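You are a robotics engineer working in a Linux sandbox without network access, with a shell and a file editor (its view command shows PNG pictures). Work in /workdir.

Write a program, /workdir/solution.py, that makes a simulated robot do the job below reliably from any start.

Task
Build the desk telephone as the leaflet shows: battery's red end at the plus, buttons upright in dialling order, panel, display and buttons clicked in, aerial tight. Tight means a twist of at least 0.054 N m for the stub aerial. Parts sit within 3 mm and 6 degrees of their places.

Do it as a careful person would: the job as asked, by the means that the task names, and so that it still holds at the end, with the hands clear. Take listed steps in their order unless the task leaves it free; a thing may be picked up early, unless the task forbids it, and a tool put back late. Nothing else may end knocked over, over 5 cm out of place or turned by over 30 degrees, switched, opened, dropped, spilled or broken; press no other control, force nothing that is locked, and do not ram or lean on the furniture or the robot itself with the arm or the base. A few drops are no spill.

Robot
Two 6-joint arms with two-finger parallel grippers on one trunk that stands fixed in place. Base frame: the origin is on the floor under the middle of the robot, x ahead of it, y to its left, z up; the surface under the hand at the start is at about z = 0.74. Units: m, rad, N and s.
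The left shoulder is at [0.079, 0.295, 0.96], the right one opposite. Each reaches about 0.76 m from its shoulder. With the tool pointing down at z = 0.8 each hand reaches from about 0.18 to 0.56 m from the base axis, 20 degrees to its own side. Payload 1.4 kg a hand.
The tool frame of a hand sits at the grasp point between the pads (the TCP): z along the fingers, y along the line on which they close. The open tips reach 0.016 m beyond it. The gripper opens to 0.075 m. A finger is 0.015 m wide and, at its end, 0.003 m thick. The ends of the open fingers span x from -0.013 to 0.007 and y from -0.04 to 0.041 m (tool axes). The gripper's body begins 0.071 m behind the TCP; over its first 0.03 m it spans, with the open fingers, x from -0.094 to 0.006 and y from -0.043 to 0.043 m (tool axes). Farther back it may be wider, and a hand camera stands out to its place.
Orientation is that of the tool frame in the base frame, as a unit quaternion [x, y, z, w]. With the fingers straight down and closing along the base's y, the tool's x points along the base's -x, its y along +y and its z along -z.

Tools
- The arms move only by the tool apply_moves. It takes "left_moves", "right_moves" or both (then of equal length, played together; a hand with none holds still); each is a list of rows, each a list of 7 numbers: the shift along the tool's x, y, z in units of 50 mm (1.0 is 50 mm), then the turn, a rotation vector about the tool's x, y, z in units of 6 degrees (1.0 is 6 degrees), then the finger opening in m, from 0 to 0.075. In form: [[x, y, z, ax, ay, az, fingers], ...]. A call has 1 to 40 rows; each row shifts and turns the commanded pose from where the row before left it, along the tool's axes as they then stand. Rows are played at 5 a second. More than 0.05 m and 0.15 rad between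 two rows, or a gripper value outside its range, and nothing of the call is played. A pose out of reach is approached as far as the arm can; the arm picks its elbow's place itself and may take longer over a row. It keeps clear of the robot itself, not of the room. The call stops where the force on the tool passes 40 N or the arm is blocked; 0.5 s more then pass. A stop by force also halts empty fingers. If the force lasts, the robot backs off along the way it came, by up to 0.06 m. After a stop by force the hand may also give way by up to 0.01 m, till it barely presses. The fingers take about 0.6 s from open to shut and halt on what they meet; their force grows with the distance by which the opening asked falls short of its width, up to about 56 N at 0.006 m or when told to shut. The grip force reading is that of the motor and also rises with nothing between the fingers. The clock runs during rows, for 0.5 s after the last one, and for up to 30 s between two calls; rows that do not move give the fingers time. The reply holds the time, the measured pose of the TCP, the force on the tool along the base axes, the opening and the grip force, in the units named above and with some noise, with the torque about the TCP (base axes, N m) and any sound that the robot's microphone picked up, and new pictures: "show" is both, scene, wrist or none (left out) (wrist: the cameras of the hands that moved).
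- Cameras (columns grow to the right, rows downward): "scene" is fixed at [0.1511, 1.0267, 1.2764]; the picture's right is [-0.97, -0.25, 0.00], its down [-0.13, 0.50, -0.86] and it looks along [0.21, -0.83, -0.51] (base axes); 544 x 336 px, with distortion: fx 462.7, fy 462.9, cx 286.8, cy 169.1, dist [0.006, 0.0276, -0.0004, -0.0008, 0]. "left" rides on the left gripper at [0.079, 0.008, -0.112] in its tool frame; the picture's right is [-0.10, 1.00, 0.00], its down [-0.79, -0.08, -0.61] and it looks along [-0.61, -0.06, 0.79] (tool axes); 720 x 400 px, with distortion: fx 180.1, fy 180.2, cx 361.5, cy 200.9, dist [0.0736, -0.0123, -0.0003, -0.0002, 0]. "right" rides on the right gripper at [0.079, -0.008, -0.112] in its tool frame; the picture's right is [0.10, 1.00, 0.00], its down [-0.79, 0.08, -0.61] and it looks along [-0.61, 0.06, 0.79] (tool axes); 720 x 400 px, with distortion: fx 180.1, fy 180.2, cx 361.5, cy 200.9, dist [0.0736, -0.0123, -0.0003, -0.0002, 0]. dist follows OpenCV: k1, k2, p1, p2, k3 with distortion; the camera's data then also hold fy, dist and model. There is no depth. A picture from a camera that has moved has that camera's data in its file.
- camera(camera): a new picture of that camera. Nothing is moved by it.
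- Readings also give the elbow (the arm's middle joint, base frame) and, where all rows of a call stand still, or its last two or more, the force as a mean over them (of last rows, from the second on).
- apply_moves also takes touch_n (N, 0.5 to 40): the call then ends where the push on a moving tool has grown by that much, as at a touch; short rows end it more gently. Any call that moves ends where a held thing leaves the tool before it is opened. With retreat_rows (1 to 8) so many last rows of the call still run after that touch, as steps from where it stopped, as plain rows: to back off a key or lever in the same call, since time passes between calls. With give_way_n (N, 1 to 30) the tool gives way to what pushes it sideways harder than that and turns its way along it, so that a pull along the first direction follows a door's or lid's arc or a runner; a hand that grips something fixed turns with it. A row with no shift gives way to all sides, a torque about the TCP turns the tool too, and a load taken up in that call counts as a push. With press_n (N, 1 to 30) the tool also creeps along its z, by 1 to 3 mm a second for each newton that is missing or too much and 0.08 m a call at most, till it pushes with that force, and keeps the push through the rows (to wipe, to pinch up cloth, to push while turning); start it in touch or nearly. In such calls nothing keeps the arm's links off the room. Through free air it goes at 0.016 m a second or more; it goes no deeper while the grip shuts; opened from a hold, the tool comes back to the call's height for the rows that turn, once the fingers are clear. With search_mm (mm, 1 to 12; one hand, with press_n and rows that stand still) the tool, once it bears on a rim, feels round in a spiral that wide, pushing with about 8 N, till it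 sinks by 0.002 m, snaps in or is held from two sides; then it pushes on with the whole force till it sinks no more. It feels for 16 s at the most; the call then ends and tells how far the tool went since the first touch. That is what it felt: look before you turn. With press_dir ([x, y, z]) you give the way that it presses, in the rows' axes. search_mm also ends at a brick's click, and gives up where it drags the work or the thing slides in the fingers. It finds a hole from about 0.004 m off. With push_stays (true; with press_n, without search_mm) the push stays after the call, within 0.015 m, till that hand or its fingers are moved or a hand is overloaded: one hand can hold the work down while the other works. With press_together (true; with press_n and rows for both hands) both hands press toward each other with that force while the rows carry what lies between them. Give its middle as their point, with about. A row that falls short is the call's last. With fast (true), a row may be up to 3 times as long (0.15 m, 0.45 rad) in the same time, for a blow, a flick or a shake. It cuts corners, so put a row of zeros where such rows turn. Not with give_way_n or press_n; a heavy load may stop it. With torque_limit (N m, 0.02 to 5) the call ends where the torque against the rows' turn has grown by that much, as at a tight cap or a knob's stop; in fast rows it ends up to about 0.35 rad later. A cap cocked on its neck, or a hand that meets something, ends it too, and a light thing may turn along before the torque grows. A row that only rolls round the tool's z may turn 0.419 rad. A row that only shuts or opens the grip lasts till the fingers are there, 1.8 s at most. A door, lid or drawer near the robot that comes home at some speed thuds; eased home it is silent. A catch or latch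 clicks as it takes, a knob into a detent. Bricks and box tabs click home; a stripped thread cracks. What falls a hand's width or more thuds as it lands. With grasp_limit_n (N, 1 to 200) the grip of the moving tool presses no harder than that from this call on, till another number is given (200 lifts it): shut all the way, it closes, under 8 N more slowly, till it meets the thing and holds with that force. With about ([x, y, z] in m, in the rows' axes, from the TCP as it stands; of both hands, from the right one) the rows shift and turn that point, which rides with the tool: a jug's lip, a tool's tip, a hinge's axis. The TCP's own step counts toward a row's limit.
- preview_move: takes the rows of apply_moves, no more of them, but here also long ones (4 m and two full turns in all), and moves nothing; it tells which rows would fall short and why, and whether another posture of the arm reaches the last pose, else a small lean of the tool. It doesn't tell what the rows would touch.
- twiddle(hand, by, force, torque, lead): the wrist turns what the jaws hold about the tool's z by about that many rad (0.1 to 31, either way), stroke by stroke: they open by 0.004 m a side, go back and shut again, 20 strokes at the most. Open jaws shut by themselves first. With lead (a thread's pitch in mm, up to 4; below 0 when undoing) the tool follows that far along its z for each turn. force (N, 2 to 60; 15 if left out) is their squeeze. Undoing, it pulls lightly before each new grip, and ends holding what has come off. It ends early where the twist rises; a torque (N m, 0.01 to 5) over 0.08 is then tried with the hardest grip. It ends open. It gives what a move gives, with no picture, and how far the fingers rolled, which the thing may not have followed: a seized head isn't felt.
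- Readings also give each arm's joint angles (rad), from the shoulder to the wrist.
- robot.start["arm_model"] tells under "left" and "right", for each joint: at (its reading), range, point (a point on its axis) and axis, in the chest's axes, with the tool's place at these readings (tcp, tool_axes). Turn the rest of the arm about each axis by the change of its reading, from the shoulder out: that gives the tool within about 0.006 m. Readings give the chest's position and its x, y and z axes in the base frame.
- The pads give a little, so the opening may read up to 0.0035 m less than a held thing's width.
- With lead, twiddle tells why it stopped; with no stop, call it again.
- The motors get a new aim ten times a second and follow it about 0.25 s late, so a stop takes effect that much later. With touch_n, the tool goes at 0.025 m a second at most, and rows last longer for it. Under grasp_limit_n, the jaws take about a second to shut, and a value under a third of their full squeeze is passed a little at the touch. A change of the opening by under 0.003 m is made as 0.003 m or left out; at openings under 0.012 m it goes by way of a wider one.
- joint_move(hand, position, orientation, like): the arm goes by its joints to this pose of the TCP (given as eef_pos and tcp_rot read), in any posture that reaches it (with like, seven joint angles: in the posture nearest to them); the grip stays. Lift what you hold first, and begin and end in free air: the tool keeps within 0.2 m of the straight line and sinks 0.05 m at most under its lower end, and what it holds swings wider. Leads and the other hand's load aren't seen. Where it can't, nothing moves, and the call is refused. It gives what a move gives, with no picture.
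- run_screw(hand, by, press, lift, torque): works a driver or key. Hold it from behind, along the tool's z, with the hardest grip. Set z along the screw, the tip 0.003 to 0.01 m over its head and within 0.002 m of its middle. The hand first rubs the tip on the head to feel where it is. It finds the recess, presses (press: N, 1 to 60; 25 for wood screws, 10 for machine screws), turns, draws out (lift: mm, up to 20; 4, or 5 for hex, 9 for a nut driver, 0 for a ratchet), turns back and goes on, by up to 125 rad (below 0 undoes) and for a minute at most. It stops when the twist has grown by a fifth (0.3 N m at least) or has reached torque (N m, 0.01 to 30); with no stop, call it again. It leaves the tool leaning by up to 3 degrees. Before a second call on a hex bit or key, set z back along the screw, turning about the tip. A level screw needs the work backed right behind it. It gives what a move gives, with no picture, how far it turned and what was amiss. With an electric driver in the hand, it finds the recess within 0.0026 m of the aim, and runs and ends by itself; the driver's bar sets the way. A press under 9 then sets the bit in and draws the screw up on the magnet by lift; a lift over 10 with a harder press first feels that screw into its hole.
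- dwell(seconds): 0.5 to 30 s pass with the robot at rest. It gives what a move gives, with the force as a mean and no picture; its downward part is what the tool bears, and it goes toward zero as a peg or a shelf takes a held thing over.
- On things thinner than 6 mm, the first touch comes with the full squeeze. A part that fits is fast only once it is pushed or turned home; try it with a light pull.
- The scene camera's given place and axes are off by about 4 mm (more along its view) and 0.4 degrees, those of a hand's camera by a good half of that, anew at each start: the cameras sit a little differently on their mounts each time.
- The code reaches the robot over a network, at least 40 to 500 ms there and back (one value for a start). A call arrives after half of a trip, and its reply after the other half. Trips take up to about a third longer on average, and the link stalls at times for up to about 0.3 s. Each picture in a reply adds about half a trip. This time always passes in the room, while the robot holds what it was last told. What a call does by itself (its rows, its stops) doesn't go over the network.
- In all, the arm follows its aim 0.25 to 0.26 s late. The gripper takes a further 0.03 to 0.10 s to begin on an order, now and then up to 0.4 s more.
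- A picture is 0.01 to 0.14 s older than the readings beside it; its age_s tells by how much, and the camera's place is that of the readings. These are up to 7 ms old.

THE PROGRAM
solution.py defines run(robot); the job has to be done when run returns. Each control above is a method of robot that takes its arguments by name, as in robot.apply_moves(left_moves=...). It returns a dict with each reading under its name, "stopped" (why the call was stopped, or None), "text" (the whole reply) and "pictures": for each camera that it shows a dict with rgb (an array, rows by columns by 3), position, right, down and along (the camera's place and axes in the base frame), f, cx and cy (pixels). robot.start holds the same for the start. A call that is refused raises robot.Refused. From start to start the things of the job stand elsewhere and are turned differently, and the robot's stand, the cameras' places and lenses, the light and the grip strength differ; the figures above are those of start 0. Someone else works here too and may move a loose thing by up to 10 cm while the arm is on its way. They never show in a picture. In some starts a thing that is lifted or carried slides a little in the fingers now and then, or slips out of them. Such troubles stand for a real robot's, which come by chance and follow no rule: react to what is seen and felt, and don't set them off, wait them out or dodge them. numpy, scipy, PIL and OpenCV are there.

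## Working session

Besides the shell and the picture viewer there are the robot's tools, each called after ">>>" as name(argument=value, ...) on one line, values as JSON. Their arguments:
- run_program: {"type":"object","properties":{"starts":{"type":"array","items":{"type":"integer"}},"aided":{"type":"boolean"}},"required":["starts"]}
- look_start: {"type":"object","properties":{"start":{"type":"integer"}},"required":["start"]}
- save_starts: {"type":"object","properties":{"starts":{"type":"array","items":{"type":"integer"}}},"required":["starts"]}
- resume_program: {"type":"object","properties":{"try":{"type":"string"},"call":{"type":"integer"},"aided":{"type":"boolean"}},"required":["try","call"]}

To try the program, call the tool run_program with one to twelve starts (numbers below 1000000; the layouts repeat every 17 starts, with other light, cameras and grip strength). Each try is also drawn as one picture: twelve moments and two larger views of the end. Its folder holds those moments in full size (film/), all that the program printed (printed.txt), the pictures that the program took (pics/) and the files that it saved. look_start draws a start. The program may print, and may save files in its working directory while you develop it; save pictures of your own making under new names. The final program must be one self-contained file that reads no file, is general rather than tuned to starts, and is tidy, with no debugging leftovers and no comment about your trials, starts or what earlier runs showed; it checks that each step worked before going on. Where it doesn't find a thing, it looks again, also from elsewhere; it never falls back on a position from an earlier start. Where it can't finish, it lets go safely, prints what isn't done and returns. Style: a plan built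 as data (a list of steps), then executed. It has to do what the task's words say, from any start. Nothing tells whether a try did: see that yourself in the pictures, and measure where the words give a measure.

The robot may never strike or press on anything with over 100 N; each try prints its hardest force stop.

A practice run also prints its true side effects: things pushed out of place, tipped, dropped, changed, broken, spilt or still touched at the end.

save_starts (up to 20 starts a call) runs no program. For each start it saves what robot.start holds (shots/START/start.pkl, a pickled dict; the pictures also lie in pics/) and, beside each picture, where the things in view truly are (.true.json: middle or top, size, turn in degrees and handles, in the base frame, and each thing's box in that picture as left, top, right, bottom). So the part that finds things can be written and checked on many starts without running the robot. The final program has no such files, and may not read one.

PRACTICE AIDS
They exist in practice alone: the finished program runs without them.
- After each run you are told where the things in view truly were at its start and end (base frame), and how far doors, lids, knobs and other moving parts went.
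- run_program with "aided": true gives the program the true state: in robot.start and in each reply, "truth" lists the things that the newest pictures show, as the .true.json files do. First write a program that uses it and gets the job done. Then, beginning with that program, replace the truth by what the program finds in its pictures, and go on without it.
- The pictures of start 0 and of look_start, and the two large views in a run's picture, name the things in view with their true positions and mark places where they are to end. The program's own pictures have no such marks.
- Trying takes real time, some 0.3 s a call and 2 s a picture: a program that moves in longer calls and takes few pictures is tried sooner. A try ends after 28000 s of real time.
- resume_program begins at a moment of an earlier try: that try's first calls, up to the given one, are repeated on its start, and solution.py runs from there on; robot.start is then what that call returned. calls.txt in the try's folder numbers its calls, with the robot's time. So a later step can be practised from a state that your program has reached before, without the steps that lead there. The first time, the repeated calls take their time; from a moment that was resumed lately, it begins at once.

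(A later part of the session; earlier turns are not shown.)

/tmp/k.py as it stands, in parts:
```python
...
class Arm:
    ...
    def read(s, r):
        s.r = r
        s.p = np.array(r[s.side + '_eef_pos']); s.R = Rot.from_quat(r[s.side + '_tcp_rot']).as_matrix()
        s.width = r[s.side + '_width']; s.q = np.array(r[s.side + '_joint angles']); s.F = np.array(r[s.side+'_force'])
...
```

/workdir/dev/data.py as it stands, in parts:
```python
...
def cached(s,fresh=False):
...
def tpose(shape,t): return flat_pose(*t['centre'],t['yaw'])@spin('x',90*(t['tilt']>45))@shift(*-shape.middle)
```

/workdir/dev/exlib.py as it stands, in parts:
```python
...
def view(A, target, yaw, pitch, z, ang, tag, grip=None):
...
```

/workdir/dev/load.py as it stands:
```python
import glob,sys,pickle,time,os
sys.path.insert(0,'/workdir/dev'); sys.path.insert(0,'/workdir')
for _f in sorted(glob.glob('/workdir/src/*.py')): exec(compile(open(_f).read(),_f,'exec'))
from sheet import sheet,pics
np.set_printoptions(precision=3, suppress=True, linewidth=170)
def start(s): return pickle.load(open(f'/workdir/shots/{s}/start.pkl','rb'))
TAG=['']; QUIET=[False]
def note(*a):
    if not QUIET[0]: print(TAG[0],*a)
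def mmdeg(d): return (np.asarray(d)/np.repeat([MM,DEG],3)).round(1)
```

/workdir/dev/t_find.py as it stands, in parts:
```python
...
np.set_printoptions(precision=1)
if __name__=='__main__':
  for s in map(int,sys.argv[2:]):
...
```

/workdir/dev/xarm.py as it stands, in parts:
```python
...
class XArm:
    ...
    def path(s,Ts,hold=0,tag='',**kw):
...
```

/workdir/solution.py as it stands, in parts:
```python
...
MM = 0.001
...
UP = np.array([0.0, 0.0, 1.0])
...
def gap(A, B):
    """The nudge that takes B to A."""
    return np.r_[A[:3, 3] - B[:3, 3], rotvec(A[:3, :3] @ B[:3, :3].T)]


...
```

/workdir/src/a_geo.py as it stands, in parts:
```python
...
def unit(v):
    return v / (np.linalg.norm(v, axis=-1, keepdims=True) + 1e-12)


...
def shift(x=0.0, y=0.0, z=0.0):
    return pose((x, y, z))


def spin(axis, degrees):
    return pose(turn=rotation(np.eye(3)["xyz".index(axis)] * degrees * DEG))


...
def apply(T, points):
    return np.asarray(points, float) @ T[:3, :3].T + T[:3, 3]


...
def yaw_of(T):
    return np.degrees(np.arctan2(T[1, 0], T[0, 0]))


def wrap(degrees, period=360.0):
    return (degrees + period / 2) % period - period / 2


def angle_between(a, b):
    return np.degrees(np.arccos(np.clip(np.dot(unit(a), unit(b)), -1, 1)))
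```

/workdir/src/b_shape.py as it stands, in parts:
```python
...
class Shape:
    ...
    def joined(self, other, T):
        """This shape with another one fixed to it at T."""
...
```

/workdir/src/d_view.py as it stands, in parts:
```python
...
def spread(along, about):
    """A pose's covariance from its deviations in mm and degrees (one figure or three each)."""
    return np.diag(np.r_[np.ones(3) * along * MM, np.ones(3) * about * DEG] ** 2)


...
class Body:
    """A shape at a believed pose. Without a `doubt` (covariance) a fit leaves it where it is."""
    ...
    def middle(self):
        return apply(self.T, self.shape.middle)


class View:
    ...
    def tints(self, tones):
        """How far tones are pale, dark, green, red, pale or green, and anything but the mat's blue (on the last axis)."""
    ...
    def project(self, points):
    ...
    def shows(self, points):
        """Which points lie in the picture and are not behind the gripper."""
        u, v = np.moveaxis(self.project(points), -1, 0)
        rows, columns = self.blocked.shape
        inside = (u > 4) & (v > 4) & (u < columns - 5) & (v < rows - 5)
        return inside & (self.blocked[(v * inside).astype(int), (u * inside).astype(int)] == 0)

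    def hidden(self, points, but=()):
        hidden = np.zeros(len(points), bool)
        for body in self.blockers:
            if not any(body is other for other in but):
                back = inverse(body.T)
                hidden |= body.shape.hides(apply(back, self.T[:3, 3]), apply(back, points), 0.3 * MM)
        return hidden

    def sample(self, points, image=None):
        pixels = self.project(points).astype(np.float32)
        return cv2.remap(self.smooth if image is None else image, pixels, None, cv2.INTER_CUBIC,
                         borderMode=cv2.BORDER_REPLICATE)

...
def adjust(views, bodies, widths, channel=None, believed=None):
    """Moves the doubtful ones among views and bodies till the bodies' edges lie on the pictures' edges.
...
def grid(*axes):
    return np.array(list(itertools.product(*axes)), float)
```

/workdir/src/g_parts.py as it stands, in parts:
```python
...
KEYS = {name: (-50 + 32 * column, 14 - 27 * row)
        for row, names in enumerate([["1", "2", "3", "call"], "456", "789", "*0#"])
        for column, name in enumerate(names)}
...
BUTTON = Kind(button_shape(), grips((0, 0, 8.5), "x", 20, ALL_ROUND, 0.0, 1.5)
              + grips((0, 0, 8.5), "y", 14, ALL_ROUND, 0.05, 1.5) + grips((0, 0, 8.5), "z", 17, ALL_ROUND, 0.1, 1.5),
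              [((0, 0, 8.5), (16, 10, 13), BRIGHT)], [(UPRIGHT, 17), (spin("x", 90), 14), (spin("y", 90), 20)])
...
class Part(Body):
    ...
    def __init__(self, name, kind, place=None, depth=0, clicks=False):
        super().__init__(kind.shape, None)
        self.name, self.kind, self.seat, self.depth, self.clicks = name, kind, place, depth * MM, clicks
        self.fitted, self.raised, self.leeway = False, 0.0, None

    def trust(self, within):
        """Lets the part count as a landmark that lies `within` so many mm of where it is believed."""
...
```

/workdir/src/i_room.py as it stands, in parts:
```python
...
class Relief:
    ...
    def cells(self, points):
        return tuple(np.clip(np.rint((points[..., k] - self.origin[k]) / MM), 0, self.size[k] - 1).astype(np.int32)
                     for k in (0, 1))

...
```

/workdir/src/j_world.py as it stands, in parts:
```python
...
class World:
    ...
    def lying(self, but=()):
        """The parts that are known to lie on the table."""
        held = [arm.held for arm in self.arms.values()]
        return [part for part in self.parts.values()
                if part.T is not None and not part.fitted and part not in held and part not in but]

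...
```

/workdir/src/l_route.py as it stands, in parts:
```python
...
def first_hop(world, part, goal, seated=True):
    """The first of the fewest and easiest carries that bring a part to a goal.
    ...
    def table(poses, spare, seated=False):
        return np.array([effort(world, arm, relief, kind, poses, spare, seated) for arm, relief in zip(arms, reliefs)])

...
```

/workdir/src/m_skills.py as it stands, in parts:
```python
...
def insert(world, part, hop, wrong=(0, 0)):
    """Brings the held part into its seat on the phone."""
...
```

```bash
cd /workdir; cat > src/ka_read.py <<'E'


# ---------------------------------------------------------------- reading the buttons

# The signs on the buttons' tops in cells of half a millimetre; each of them is underlined.
SIGNS = {"1 2 3 4 5 6": """
.....++.... ...++++.... ....+++.... .......++.. ..+++++++.. .....++....
...+###.... ..######+.. ..+######.. .....+###+. .+#######+. ...+####+..
.+#####.... .###+++##+. .##+...##+. .....####+. .+#+....... ..+##++##+.
.#+.+##.... .##+...###. .++....+##. ....+####+. .+#+....... .+#+....+..
....+##.... .......+##. .......+##. ...+#+###+. .+#+....... .##........
....+##.... .......##+. .......##.. ...##++##+. .+#++++.... .##..++....
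....+##.... ......+##.. ....++##... ..##+..##+. .+#######.. .##+####+..
....+##.... .....+##... ....####... .+#+...##+. .+#+...+#+. .###+++##+.
....+##.... ....###.... .......##+. .##+..+##+. ........##. .##+...+##.
....+##.... ...##+..... ........##. +###++####+ ........##. .##.....##.
....+##.... ..##+...... ........##. ########### ........##. .##.....##.
....+##.... .###+...... .##....+##. .....+###+. .##....+##. .+#+...+##.
.+++###+++. .####++###. .+##+.+##+. ......+##+. .+##+++##.. ..##+.+##+.
.+########+ +#########. ...#####... .......##.. ...+###+... ...+####+..
""", "7 8 9 * 0 #": """
.+++++++++. ....+++.... ....+++.... ........... ....+++.... ...........
+#########. ..#######.. ..######+.. ........... ..+#####+.. ....#...+#.
.+++++####. .+##...##+. .###+++##+. ........... ..##+.+##.. ....#...++.
......+##+. .##+...+##. .##+...+##. ........... .+#+...+#+. ...++...#+.
......+##.. .##+...+##. .##....+##. ....+#+.... .##.....##. .++##+++##+
......##+.. ..##...##.. .##....+##. ....+#+.... .##.....##. .+###++##+.
.....+##... ...##+##... .##+...###. ....+#+.... .##.....##. ...#...++..
.....##+... ..+#####+.. .+##+++###. +#++###++#+ .##.....##. ...#...++..
....+##.... .+##...##+. ..+####+##. +#########+ .##.....##. ..+#...#+..
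....##+.... .##.....##. ....++..##. ..++###++.. .##.....##. +#########.
...+##..... .##.....##. .......+#+. ...#####... .##.....##. .+#+..##+..
...+##..... .##+...+##. .+#+...##+. ..+##+##+.. .+#+...+#+. ..#...++...
...##+..... .+##+.+##+. .+##+++##.. .+##+.+##+. ..##+++##.. .+#...#+...
...##+..... ...#####... ...####+... ..+#...#+.. ...+###+... .++...#....
""", "call": """
............+++............
........+++#####+++........
....+++#############+++....
...+###################+...
..+#####################+..
..+#####################+..
.+#######+++++++++#######+.
.+#####++.........++#####+.
.#####+.............+#####.
+#####+.............+#####+
+####+...............+####+
.++##+...............+##++.
...++.................++...
...........................
"""}
FLIPS = [shift(*BUTTON.shape.middle) @ turn @ shift(*-BUTTON.shape.middle)
         for turn in (np.eye(4), spin("z", 180), spin("x", 180), spin("y", 180))]
CERTAIN = 12.0


@functools.lru_cache(maxsize=None)
def inks():
    """For each key, how much darker than the rest its top is, in 28 by 41 cells."""
    tops = {}
    for keys, drawing in SIGNS.items():
        for key, rows in zip(keys.split(), zip(*map(str.split, drawing.strip().splitlines()))):
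            top, half = np.zeros((28, 41), np.float32), len(rows[0]) // 2
            top[5:19, 20 - half:21 + half] = [[".+#".index(cell) / 2 for cell in row] for row in rows]
            top[23:25, 13:28] = [[1], [1 if key == "call" else 0.35]]
            tops[key] = top * (-1 if key == "call" else 1)
    return np.dstack([tops[key] for key in KEYS])


def legible(view, part, T):
    """The evidence for each key's sign, against a blank, on the top of a button at T (None if that doesn't show)."""
    rows, columns = np.mgrid[3:26, 5:36]
    points = apply(T, np.dstack([(columns - 20) / 2, (13.5 - rows) / 2, 17 + 0 * rows]) * MM)
    probes = points[::11, ::15].reshape(-1, 3)
    if (unit(view.T[:3, 3] - probes[4]) @ T[:3, 2] < 0.3 or not view.shows(probes).all()
            or view.hidden(probes, [part]).any()):
        return None
    pixels = view.project(probes)
    scale = np.c_[(pixels[5] - pixels[3]) / 30, (pixels[7] - pixels[1]) / 22]
    if np.linalg.svd(scale)[1][1] < 0.25:
        return None
    offsets = grid(*[range(-7, 8)] * 2)[:, ::-1] @ scale.T
    blur = np.exp(-0.5 * (offsets ** 2).sum(1) / 0.95 ** 2).reshape(15, 15)
    tops = cv2.filter2D(inks(), -1, blur / blur.sum())
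    light = view.sample(points).mean(2).ravel()
    light /= np.percentile(light, 80) + 1
    rows, columns = rows.ravel(), columns.ravel()
    shading = np.linalg.qr(np.c_[rows * 0 + 1, rows, columns, np.exp((3 - rows) / 1.5), np.exp((rows - 25) / 1.0)])[0]
    models = -np.hstack([tops[rows + down, columns + right] for down in range(-2, 3) for right in range(-2, 3)])
    light, models = (values - shading @ (shading.T @ values) for values in (light, models))
    overlaps, sizes = light @ models, (models ** 2).sum(0)
    depth = np.clip(overlaps / sizes, 0.45, 1.1)
    misfits = (light @ light - 2 * depth * overlaps + depth ** 2 * sizes).reshape(25, -1).min(0)
    grain = len(light) * 0.025 ** 2
    return len(light) * abs(np.linalg.det(scale)) / 12 * np.log((light @ light + grain) / (misfits + grain))


def read_button(view, part):
    """Adds what a picture shows to a button's evidence for each key and each of the four ways round."""
    if np.linalg.norm(view.T[:3, 3] - part.middle) > 0.25 or not view.shows(part.middle[None])[0]:
        return
    own = copy.copy(view)
    own.blockers = [body for body in view.blockers if body is not part]
    seen = Body(part.shape, part.T, spread(1.5, 1))
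    if adjust([own], [seen], (1.5, 1, 1))[0][0] < 0.35:
        return
    green = view.tints(view.sample(apply(seen.T, BUTTON.paint[0][0])[None], view.tones))[..., GREEN].mean()
    part.evidence[list(KEYS).index("call")] += CERTAIN * np.clip(4 * green - 1, -1, 1)
    for end in (0, 2):
        votes = [legible(own, part, seen.T @ flip) for flip in FLIPS[end:end + 2]]
        if votes[0] is not None and votes[1] is not None:
            floor = max(np.max(votes), 0) - CERTAIN
            part.evidence[:, end:end + 2] += np.maximum(np.transpose(votes), floor) - max(floor, 0)


def name_buttons(world):
    """Gives the loose buttons the names and the ways round that suit the evidence best.

    Each gets `margins`: by how much it is sure which end is its top, and which button it is and which way it faces.
    """
    loose = [part for part in world.parts.values() if part.kind is BUTTON and not part.fitted]
    places = [(part.name, part.seat) for part in loose]
    keys = [list(KEYS).index(name.split()[1]) for name, _ in places]
    scores = np.array([part.evidence.max(1)[keys] for part in loose]).reshape(len(loose), len(loose))

    def best(table):
        pairs = linear_sum_assignment(table, maximize=True)
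        return pairs[1], table[pairs].sum()

    choice, total = best(scores)
    for k, (part, j) in enumerate(zip(loose, choice)):
        part.name, part.seat = places[j]
        world.parts[part.name] = part
        way = part.evidence[keys[j]].argmax()
        part.evidence = part.evidence[:, np.arange(4) ^ way]
        part.T = part.T if part.T is None else part.T @ FLIPS[way]
        others = scores.copy()
        others[k, j] -= 1000
        own = part.evidence[keys[j]]
        part.margins = own[0] - own[2:].max(), min(own[0] - own[1:].max(), total - best(others)[1])
E
python - <<'E'
p='/workdir/src/g_parts.py'; s=open(p).read()
s=s.replace('''        self.fitted, self.raised, self.leeway = False, 0.0, None
''','''        self.fitted, self.raised, self.leeway = False, 0.0, None
        self.evidence, self.margins = np.zeros((len(KEYS), 4)), (0, 0)
''')
open(p,'w').write(s)
E
cat > dev/t_read.py <<'E'
import sys,gc; sys.path.insert(0,'/workdir/dev')
from data import *
QUIET[0]=True; N=int(sys.argv[1])
for s in map(int,sys.argv[2:]):
    W,vs,truth=cached(s); B=[p for p in W.lying() if p.kind is BUTTON]; t0=time.time()
    for v in vs[:N]:
        for p in B: read_button(v,p)
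    name_buttons(W); o=[]
    for n,p in W.parts.items():
        if p.kind is not BUTTON: continue
        t=truth.get(n); ok=''
        if t: 
            T=tpose(p.shape,t)
            ok='' if np.linalg.norm(t['centre']-p.middle)<.006 else '!ID'
            if not ok: ok='!END' if T[:3,2]@p.T[:3,2]<0 else '!ROT' if T[:3,0]@p.T[:3,0]<0 else ''
        elif abs(p.T[2,2])>.5 and abs(wrap(yaw_of(p.T)+90))>20 or abs(p.T[2,2])<.5 and p.T[2,1]<0: ok='?'
        o.append('%s%s%d/%d%s'%(n[7],'^' if p.T[2,2]>.5 else '_',*p.margins,ok))
    print(s,'%.0fs'%(time.time()-t0),*o,flush=True)
    del W,vs,B; gc.collect()
E
export OMP_NUM_THREADS=1 OPENBLAS_NUM_THREADS=1; python dev/t_read.py 14 17 18 19 20 21 22 23 24 25 > /tmp/f1.txt 2>&1 & python dev/t_read.py 14 26 27 28 29 30 31 32 33 > /tmp/f2.txt 2>&1; wait; cat /tmp/f1.txt /tmp/f2.txt
```

```text
17 0s 1_0/0!ID 2^0/0!ID 3_0/0!END c_0/0 4_0/0!ID 5^23/13 6^12/4 7_0/0!ID 8_0/0 9^24/11 *^24/24 0^12/3 #_0/0
18 0s 1_0/0!ID 2^36/36 3_0/0!ID c^48/48 4_0/0!ID 5^48/37 6_0/0!ID 7_12/7 8_0/0!ID 9^24/15 *_0/0 0^24/13 #_0/0
19 0s 1_0/0!ID 2_0/0!ID 3_0/0!ID c_0/0 4_0/0!ID 5^24/14 6_0/0!ID 7^36/29 8_8/0!ID 9_0/0 *^36/36 0^12/1 #_0/0
20 0s 1_0/0!END 2_0/0 3^12/12 c^48/48 4_12/10 5^36/24 6_0/0!ID 7^60/53 8_0/0!ID 9^24/11 *_0/0!ID 0^48/37 #_0/0
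21 0s 1_0/0!END 2^24/24 3^0/0!ID c^36/36 4^36/25 5^24/13 6_0/0!ID 7^36/29 8_0/0!ID 9^24/14 *^24/24 0^24/14 #_0/0
22 0s 1^24/20 2^24/24 3_0/0!ID c_0/0 4_0/0!ID 5_7/0!ID 6_0/0!ID 7^36/29 8_0/0!ID 9_6/0!ID *_0/0!END 0_0/0!ID #_0/0
23 0s 1^24/24 2^12/10 3_0/0!ID c_0/0 4^36/29 5^24/13 6^0/0!ID 7^36/28 8^0/0!ID 9^24/10 *_0/0 0^24/16 #_0/0
24 0s 1^24/24 2_12/7 3_0/0!ID c_0/0 4_0/0!ID 5^24/13 6_0/0!ID 7_0/0!ID 8^0/0!ID 9_0/0 *_12/5 0_0/0 #_0/0
25 0s 1^24/24 2^36/24 3_0/0!ID c^24/24 4_12/0!ID 5^24/4 6_12/0!ID 7_0/0!ID 8_0/0!ID 9^24/17 *_0/0 0^24/13 #^24/11
26 0s 1_0/0!END 2^24/24 3^0/0!ROT c_0/0!END 4^36/27 5^12/3 6_0/0!ID 7^36/28 8_0/0!ID 9^24/13 *^36/36 0_0/0 #_0/0
27 0s 1_0/0!ID 2^36/36 3^12/12 c_0/0 4_0/0 5^24/13 6^12/0 7^60/54 8_0/0!ID 9_0/0!ID *^36/29 0^0/0? #_0/0
28 0s 1^24/20 2_12/2 3_0/0!ID c_0/0!END 4^36/24 5^12/0 6_12/0!ID 7_0/0!ID 8_0/0!ID 9^24/10 *^24/24 0^24/14 #_0/0
29 0s 1^24/21 2^48/41 3_0/0 c_4/0 4^48/35 5^36/22 6_12/0!ID 7_12/12 8^0/0!ID 9_0/0 *_0/0 0_0/0 #^0/0?
30 0s 1^24/22 2^12/12 3_0/0!ID c_0/0!END 4^36/31 5_0/0!ID 6_0/0 7_12/8 8_0/0!ID 9_0/0!ID *_0/0 0^0/0? #_0/0
31 0s 1^24/20 2^24/24 3_11/0!ID c_0/0 4_0/0 5_0/0!ID 6_0/0!ID 7^0/0!ID 8_0/0!ID 9^24/11 *^36/36 0^24/16 #_0/0
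32 0s 1^36/33 2^36/21 3^24/21 c^48/48 4_0/0!ID 5_0/0!ID 6_0/0!ID 7_0/0!ID 8_0/0!ID 9_0/0 *^0/0? 0^35/23 #_0/0
33 0s 1^24/23 2_0/0!ID 3^0/0!ID c^36/36 4_0/0 5^12/3 6_0/0!ID 7_6/0!ID 8_0/0!ID 9^24/13 *_0/0!END 0_0/0 #_0/0
```

```bash
cd /workdir; cat > dev/t_plan.py <<'E'
import sys,gc; sys.path.insert(0,'/workdir/dev')
from data import *
QUIET[0]=True
ORDER=['speaker','battery','board','panel','display']+['button '+k for k in 'call 1 2 3 4 5 6 7 8 9 * 0 #'.split()]+['aerial','handset']
def world(s):
    W,vs,truth=cached(s); B=[p for p in W.lying() if p.kind is BUTTON]
    for v in vs:
        for p in B: read_button(v,p)
    for n,t in truth.items():
        if n.startswith('button'):
            p=min(B,key=lambda p:np.linalg.norm(p.middle-t['centre'])); T=tpose(p.shape,t)
            p.evidence[list(KEYS).index(n[7:]),np.argmin([np.linalg.norm(gap(p.T@F,T)[3:]) for F in FLIPS])]+=200
    name_buttons(W); b=W.parts['board']
    if abs(wrap(yaw_of(b.T)+90))>90: b.T=b.T@spin('z',180)
    return W
def lean(T): return angle_between(T[:3,2],-UP)
def simulate(W):
    o=[]
    for n in ORDER:
        p=W.parts[n]; t=''
        try:
            for _ in range(6):
                h=first_hop(W,p,W.phone.T@p.seat); t+=h.arm.side[0]; p.T=h.end
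                if h.release is None: break
            t+='%.0f'%(lean(h.end@p.kind.tools[h.grip])/10)
        except Trouble as e: t+='!!'
        W.phone.shape,p.fitted=W.phone.shape.joined(p.shape,p.seat),True; o.append(n.split()[-1][:3]+':'+t)
    return o
if __name__=='__main__':
  for s in map(int,sys.argv[2:]):
    W=world(s); t0=time.time(); print(s,'mat',W.mat.T[:2,3].round(2),'base',W.phone.T[:2,3].round(2),int(yaw_of(W.phone.T)),end=' ')
    if sys.argv[1]=='m':
        T=bench_place(W)
        if T is not None:
            print('->',T[:2,3].round(2),int(yaw_of(T)),'%.0fs'%(time.time()-t0),end=' ')
            W.phone.T=T
    print(*simulate(W),'%.0fs'%(time.time()-t0),flush=True); del W; gc.collect()
E
export OMP_NUM_THREADS=1 OPENBLAS_NUM_THREADS=1; python dev/t_plan.py s 17 18 19 20 21 22 23 24 25 > /tmp/f1.txt 2>&1 & python dev/t_plan.py s 26 27 28 29 30 31 32 33 > /tmp/f2.txt 2>&1; wait; cat /tmp/f1.txt /tmp/f2.txt
```

```text
17 mat [0.38 0.13] base [0.38 0.14] -94 spe:l0 bat:ll0 boa:r2 pan:l0 dis:rl0 cal:rl0 1:rrl0 2:rl0 3:lrl0 4:rrl0 5:l0 6:l0 7:rl0 8:lrl0 9:r0 *:l0 0:r1 #:r0 aer:!! han:l0 63s
18 mat [0.54 0.08] base [0.52 0.08] -89 spe:l0 bat:l0 boa:rr3 pan:l3 dis:!! cal:r1 1:rl0 2:r3 3:rl1 4:rl0 5:r3 6:rrl2 7:rl0 8:ll1 9:r2 *:rrl0 0:r2 #:rl1 aer:!! han:l2 50s
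19 mat [ 0.48 -0.02] base [ 0.46 -0.02] -89 spe:l0 bat:l1 boa:r2 pan:lr3 dis:r3 cal:rrr0 1:rr2 2:rrr1 3:rr1 4:rr1 5:r1 6:rr0 7:r1 8:rr0 9:rr0 *:r0 0:r0 #:rr0 aer:!! han:l1 58s
20 mat [0.54 0.09] base [0.52 0.08] 157 spe:l0 bat:l1 boa:!! pan:l2 dis:!! cal:r2 1:rl2 2:rll0 3:r2 4:rl2 5:rl0 6:rll0 7:rl2 8:ll0 9:rl0 *:rrl2 0:rl0 #:rll0 aer:!! han:!! 63s
21 mat [ 0.49 -0.07] base [ 0.48 -0.07] -89 spe:r1 bat:l2 boa:r2 pan:lr1 dis:rr0 cal:r0 1:rr1 2:r0 3:rrr0 4:r0 5:r0 6:rr0 7:r0 8:rr0 9:r0 *:r0 0:r0 #:r0 aer:rr0 han:l2 26s
22 mat [0.43 0.06] base [0.49 0.08] -2 spe:l1 bat:l1 boa:rl0 pan:l1 dis:rl1 cal:rl1 1:rl0 2:l2 3:rl0 4:rrl0 5:rrl0 6:rrl0 7:r2 8:rrl0 9:rl1 *:rl1 0:rl1 #:rrl1 aer:!! han:l0 118s
23 mat [0.38 0.08] base [0.36 0.08] -89 spe:l2 bat:l0 boa:r1 pan:l0 dis:rr2 cal:rl0 1:r1 2:r1 3:r0 4:r1 5:r0 6:rrr0 7:r0 8:rrl0 9:r0 *:rl0 0:r0 #:r0 aer:rr0 han:l0 37s
24 mat [0.48 0.02] base [0.46 0.02] -89 spe:l0 bat:l0 boa:r2 pan:l2 dis:r2 cal:lr1 1:r2 2:rl1 3:rr1 4:rrl0 5:r1 6:rr1 7:rl0 8:rl0 9:rr0 *:rl0 0:rr0 #:r0 aer:!! han:l2 62s
25 mat [ 0.54 -0.01] base [ 0.45 -0.03] -175 spe:l0 bat:l1 boa:rr0 pan:l2 dis:!! cal:r0 1:r1 2:r0 3:rr0 4:rrr1 5:r0 6:rrr0 7:rrr1 8:rr0 9:r0 *:rrl1 0:r1 #:r1 aer:r0 han:l3 43s
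26 mat [0.48 0.03] base [0.4  0.02] -174 spe:l0 bat:l0 boa:rr0 pan:l0 dis:!! cal:ll0 1:rr0 2:r0 3:r0 4:r1 5:r0 6:rrr0 7:r1 8:rrr0 9:r0 *:r2 0:rrl0 #:rrr0 aer:!! han:l1 51s
27 mat [0.47 0.13] base [0.53 0.12] -155 spe:l0 bat:l0 boa:rl1 pan:l2 dis:rl2 cal:rrl0 1:rl2 2:l2 3:l1 4:rrl1 5:l1 6:l2 7:l3 8:ll0 9:ll0 *:l1 0:rl0 #:rl0 aer:!! han:l3 60s
28 mat [0.43 0.04] base [0.42 0.04] -89 spe:l0 bat:l0 boa:r1 pan:l1 dis:r2 cal:lr0 1:r1 2:rr1 3:rr0 4:r1 5:r0 6:rrr0 7:rr0 8:ll0 9:r0 *:r0 0:r0 #:rrr0 aer:rr0 han:l0 54s
29 mat [0.57 0.06] base [0.56 0.08] 0 spe:l3 bat:l2 boa:!! pan:ll2 dis:rl2 cal:rrl3 1:rl0 2:rl2 3:rl3 4:rl0 5:rl2 6:rl3 7:rl2 8:rl2 9:rrl3 *:rrl1 0:rrl3 #:!! aer:!! han:!! 62s
30 mat [0.44 0.03] base [0.39 0.05] 90 spe:l0 bat:l1 boa:r0 pan:l0 dis:rr0 cal:rrl0 1:r0 2:r0 3:r1 4:r0 5:rl0 6:rrl0 7:rl0 8:rrl0 9:rl0 *:rrl1 0:rl0 #:rl0 aer:!! han:l1 73s
31 mat [ 0.42 -0.03] base [ 0.41 -0.03] -89 spe:l0 bat:l1 boa:r0 pan:l2 dis:r1 cal:rr0 1:r0 2:r0 3:r0 4:rr0 5:rr0 6:rr0 7:rr0 8:rrr0 9:r0 *:r0 0:r0 #:rr0 aer:rr0 han:l0 44s
32 mat [0.53 0.13] base [0.58 0.12] 0 spe:!! bat:l3 boa:!! pan:l2 dis:rl2 cal:!! 1:rl0 2:rl2 3:l3 4:rl0 5:rl3 6:rl3 7:rll1 8:rl3 9:rrl3 *:rl1 0:rl3 #:!! aer:!! han:l1 61s
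33 mat [ 0.53 -0.01] base [ 0.58 -0.04] 94 spe:!! bat:lr3 boa:rr1 pan:lr1 dis:rr0 cal:rl2 1:r1 2:rrr2 3:rr3 4:rr3 5:rr3 6:rr3 7:rr3 8:!! 9:!! *:!! 0:!! #:!! aer:!! han:lr2 64s
```

```bash
cd /workdir; ls; ls src dev runs | head -100; wc -l src/*.py; cat dev/mk.sh; cat dev/harness.py
```

```text
__pycache__
dev
pics
runs
shots
solution.py
src
start0
tools_truth.py
dev:
ba.py
ba0.py
calls.py
data.py
ex1.py
ex10.py
ex11.py
ex12.py
ex2.py
ex3.py
ex4.py
ex5.py
ex6.py
ex7.py
ex8.py
ex9.py
exlib.py
g_collect.py
g_collect8.py
g_make.py
harness.py
kin0.py
known0.py
lib0.py
load.py
mk.sh
models.py
pv.py
replay.py
sheet.py
snap.py
t_find.py
t_over.py
t_plan.py
t_read.py
track.py
v5.py
vis0.py
xarm.py

runs:
002_start1
003_start0
004_start0
004_start6
005_start0
006_start0
007_start12
007_start13
007_start3
007_start4
008_start12
008_start3
009_start12
009_start3
010_start0
011_start0
012_start0
012_start17
012_start34
013_start0
013_start17
013_start34
014_start0
015_start0
015_start17
015_start34
016_start0
016_start17
016_start34
017_start17
017_start18
017_start19
017_start20
017_start21
017_start22
017_start23
017_start24
017_start25
018_start18
018_start26
018_start27
018_start28
018_start29
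018_start30
018_start31
018_start32
018_start33

src:
a_geo.py
b_shape.py
c_chain.py
d_view.py
e_hand.py
f_calib.py
g_parts.py
h_arm.py
i_room.py
   84 src/a_geo.py
  129 src/b_shape.py
   71 src/c_chain.py
  256 src/d_view.py
   53 src/e_hand.py
   99 src/f_calib.py
  207 src/g_parts.py
  107 src/h_arm.py
   53 src/i_room.py
  227 src/j_world.py
  135 src/k_find.py
  140 src/ka_read.py
   96 src/l_route.py
  132 src/m_skills.py
   28 src/n_survey.py
 1817 total
#!/bin/bash
cd /workdir; cat src/*.py > solution.py
if [ -n "$1" ]; then echo >> solution.py; cat "$@" dev/harness.py >> solution.py; fi
python -m py_compile solution.py
import pickle, time, traceback
class Rec:
    "logs every call without its pixels"
    now = None
    def __init__(s, robot): s.r, s.start, s.Refused, s.log, s.n = robot, robot.start, robot.Refused, [], 0; Rec.now = s
    def __getattr__(s, name):
        def call(**kw):
            r = getattr(s.r, name)(**kw); s.n += 1
            s.log.append((name, kw, {**r, 'pictures': {k: {a: b for a, b in p.items() if a != 'rgb'} for k, p in r.get('pictures', {}).items()}}))
            return r
        return call
np.set_printoptions(precision=2, suppress=True, linewidth=170)
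NOTES = []
def note(*a): NOTES.append(' '.join(map(str, ('#%d' % Rec.now.n, *a))))
def mmdeg(d): return (np.asarray(d)/np.repeat([MM,DEG],3)).round(1)
def extra(r):
    return ' | '.join(l for l in r['text'].split('\n') if not re.match(r'(t:|left|right|chest|truth|picture)',l))[:400]
def run(robot):
    R = Rec(robot); t = time.process_time()
    try: main(R)
    except Exception: note(traceback.format_exc()); print(traceback.format_exc()[-300:])
    finally:
        print('calls', R.n, 'cpu %.0f' % (time.process_time()-t)); pickle.dump((robot.start, R.log), open('rec.pkl', 'wb')); open('notes.txt', 'w').write('\n'.join(NOTES) + '\n')
```

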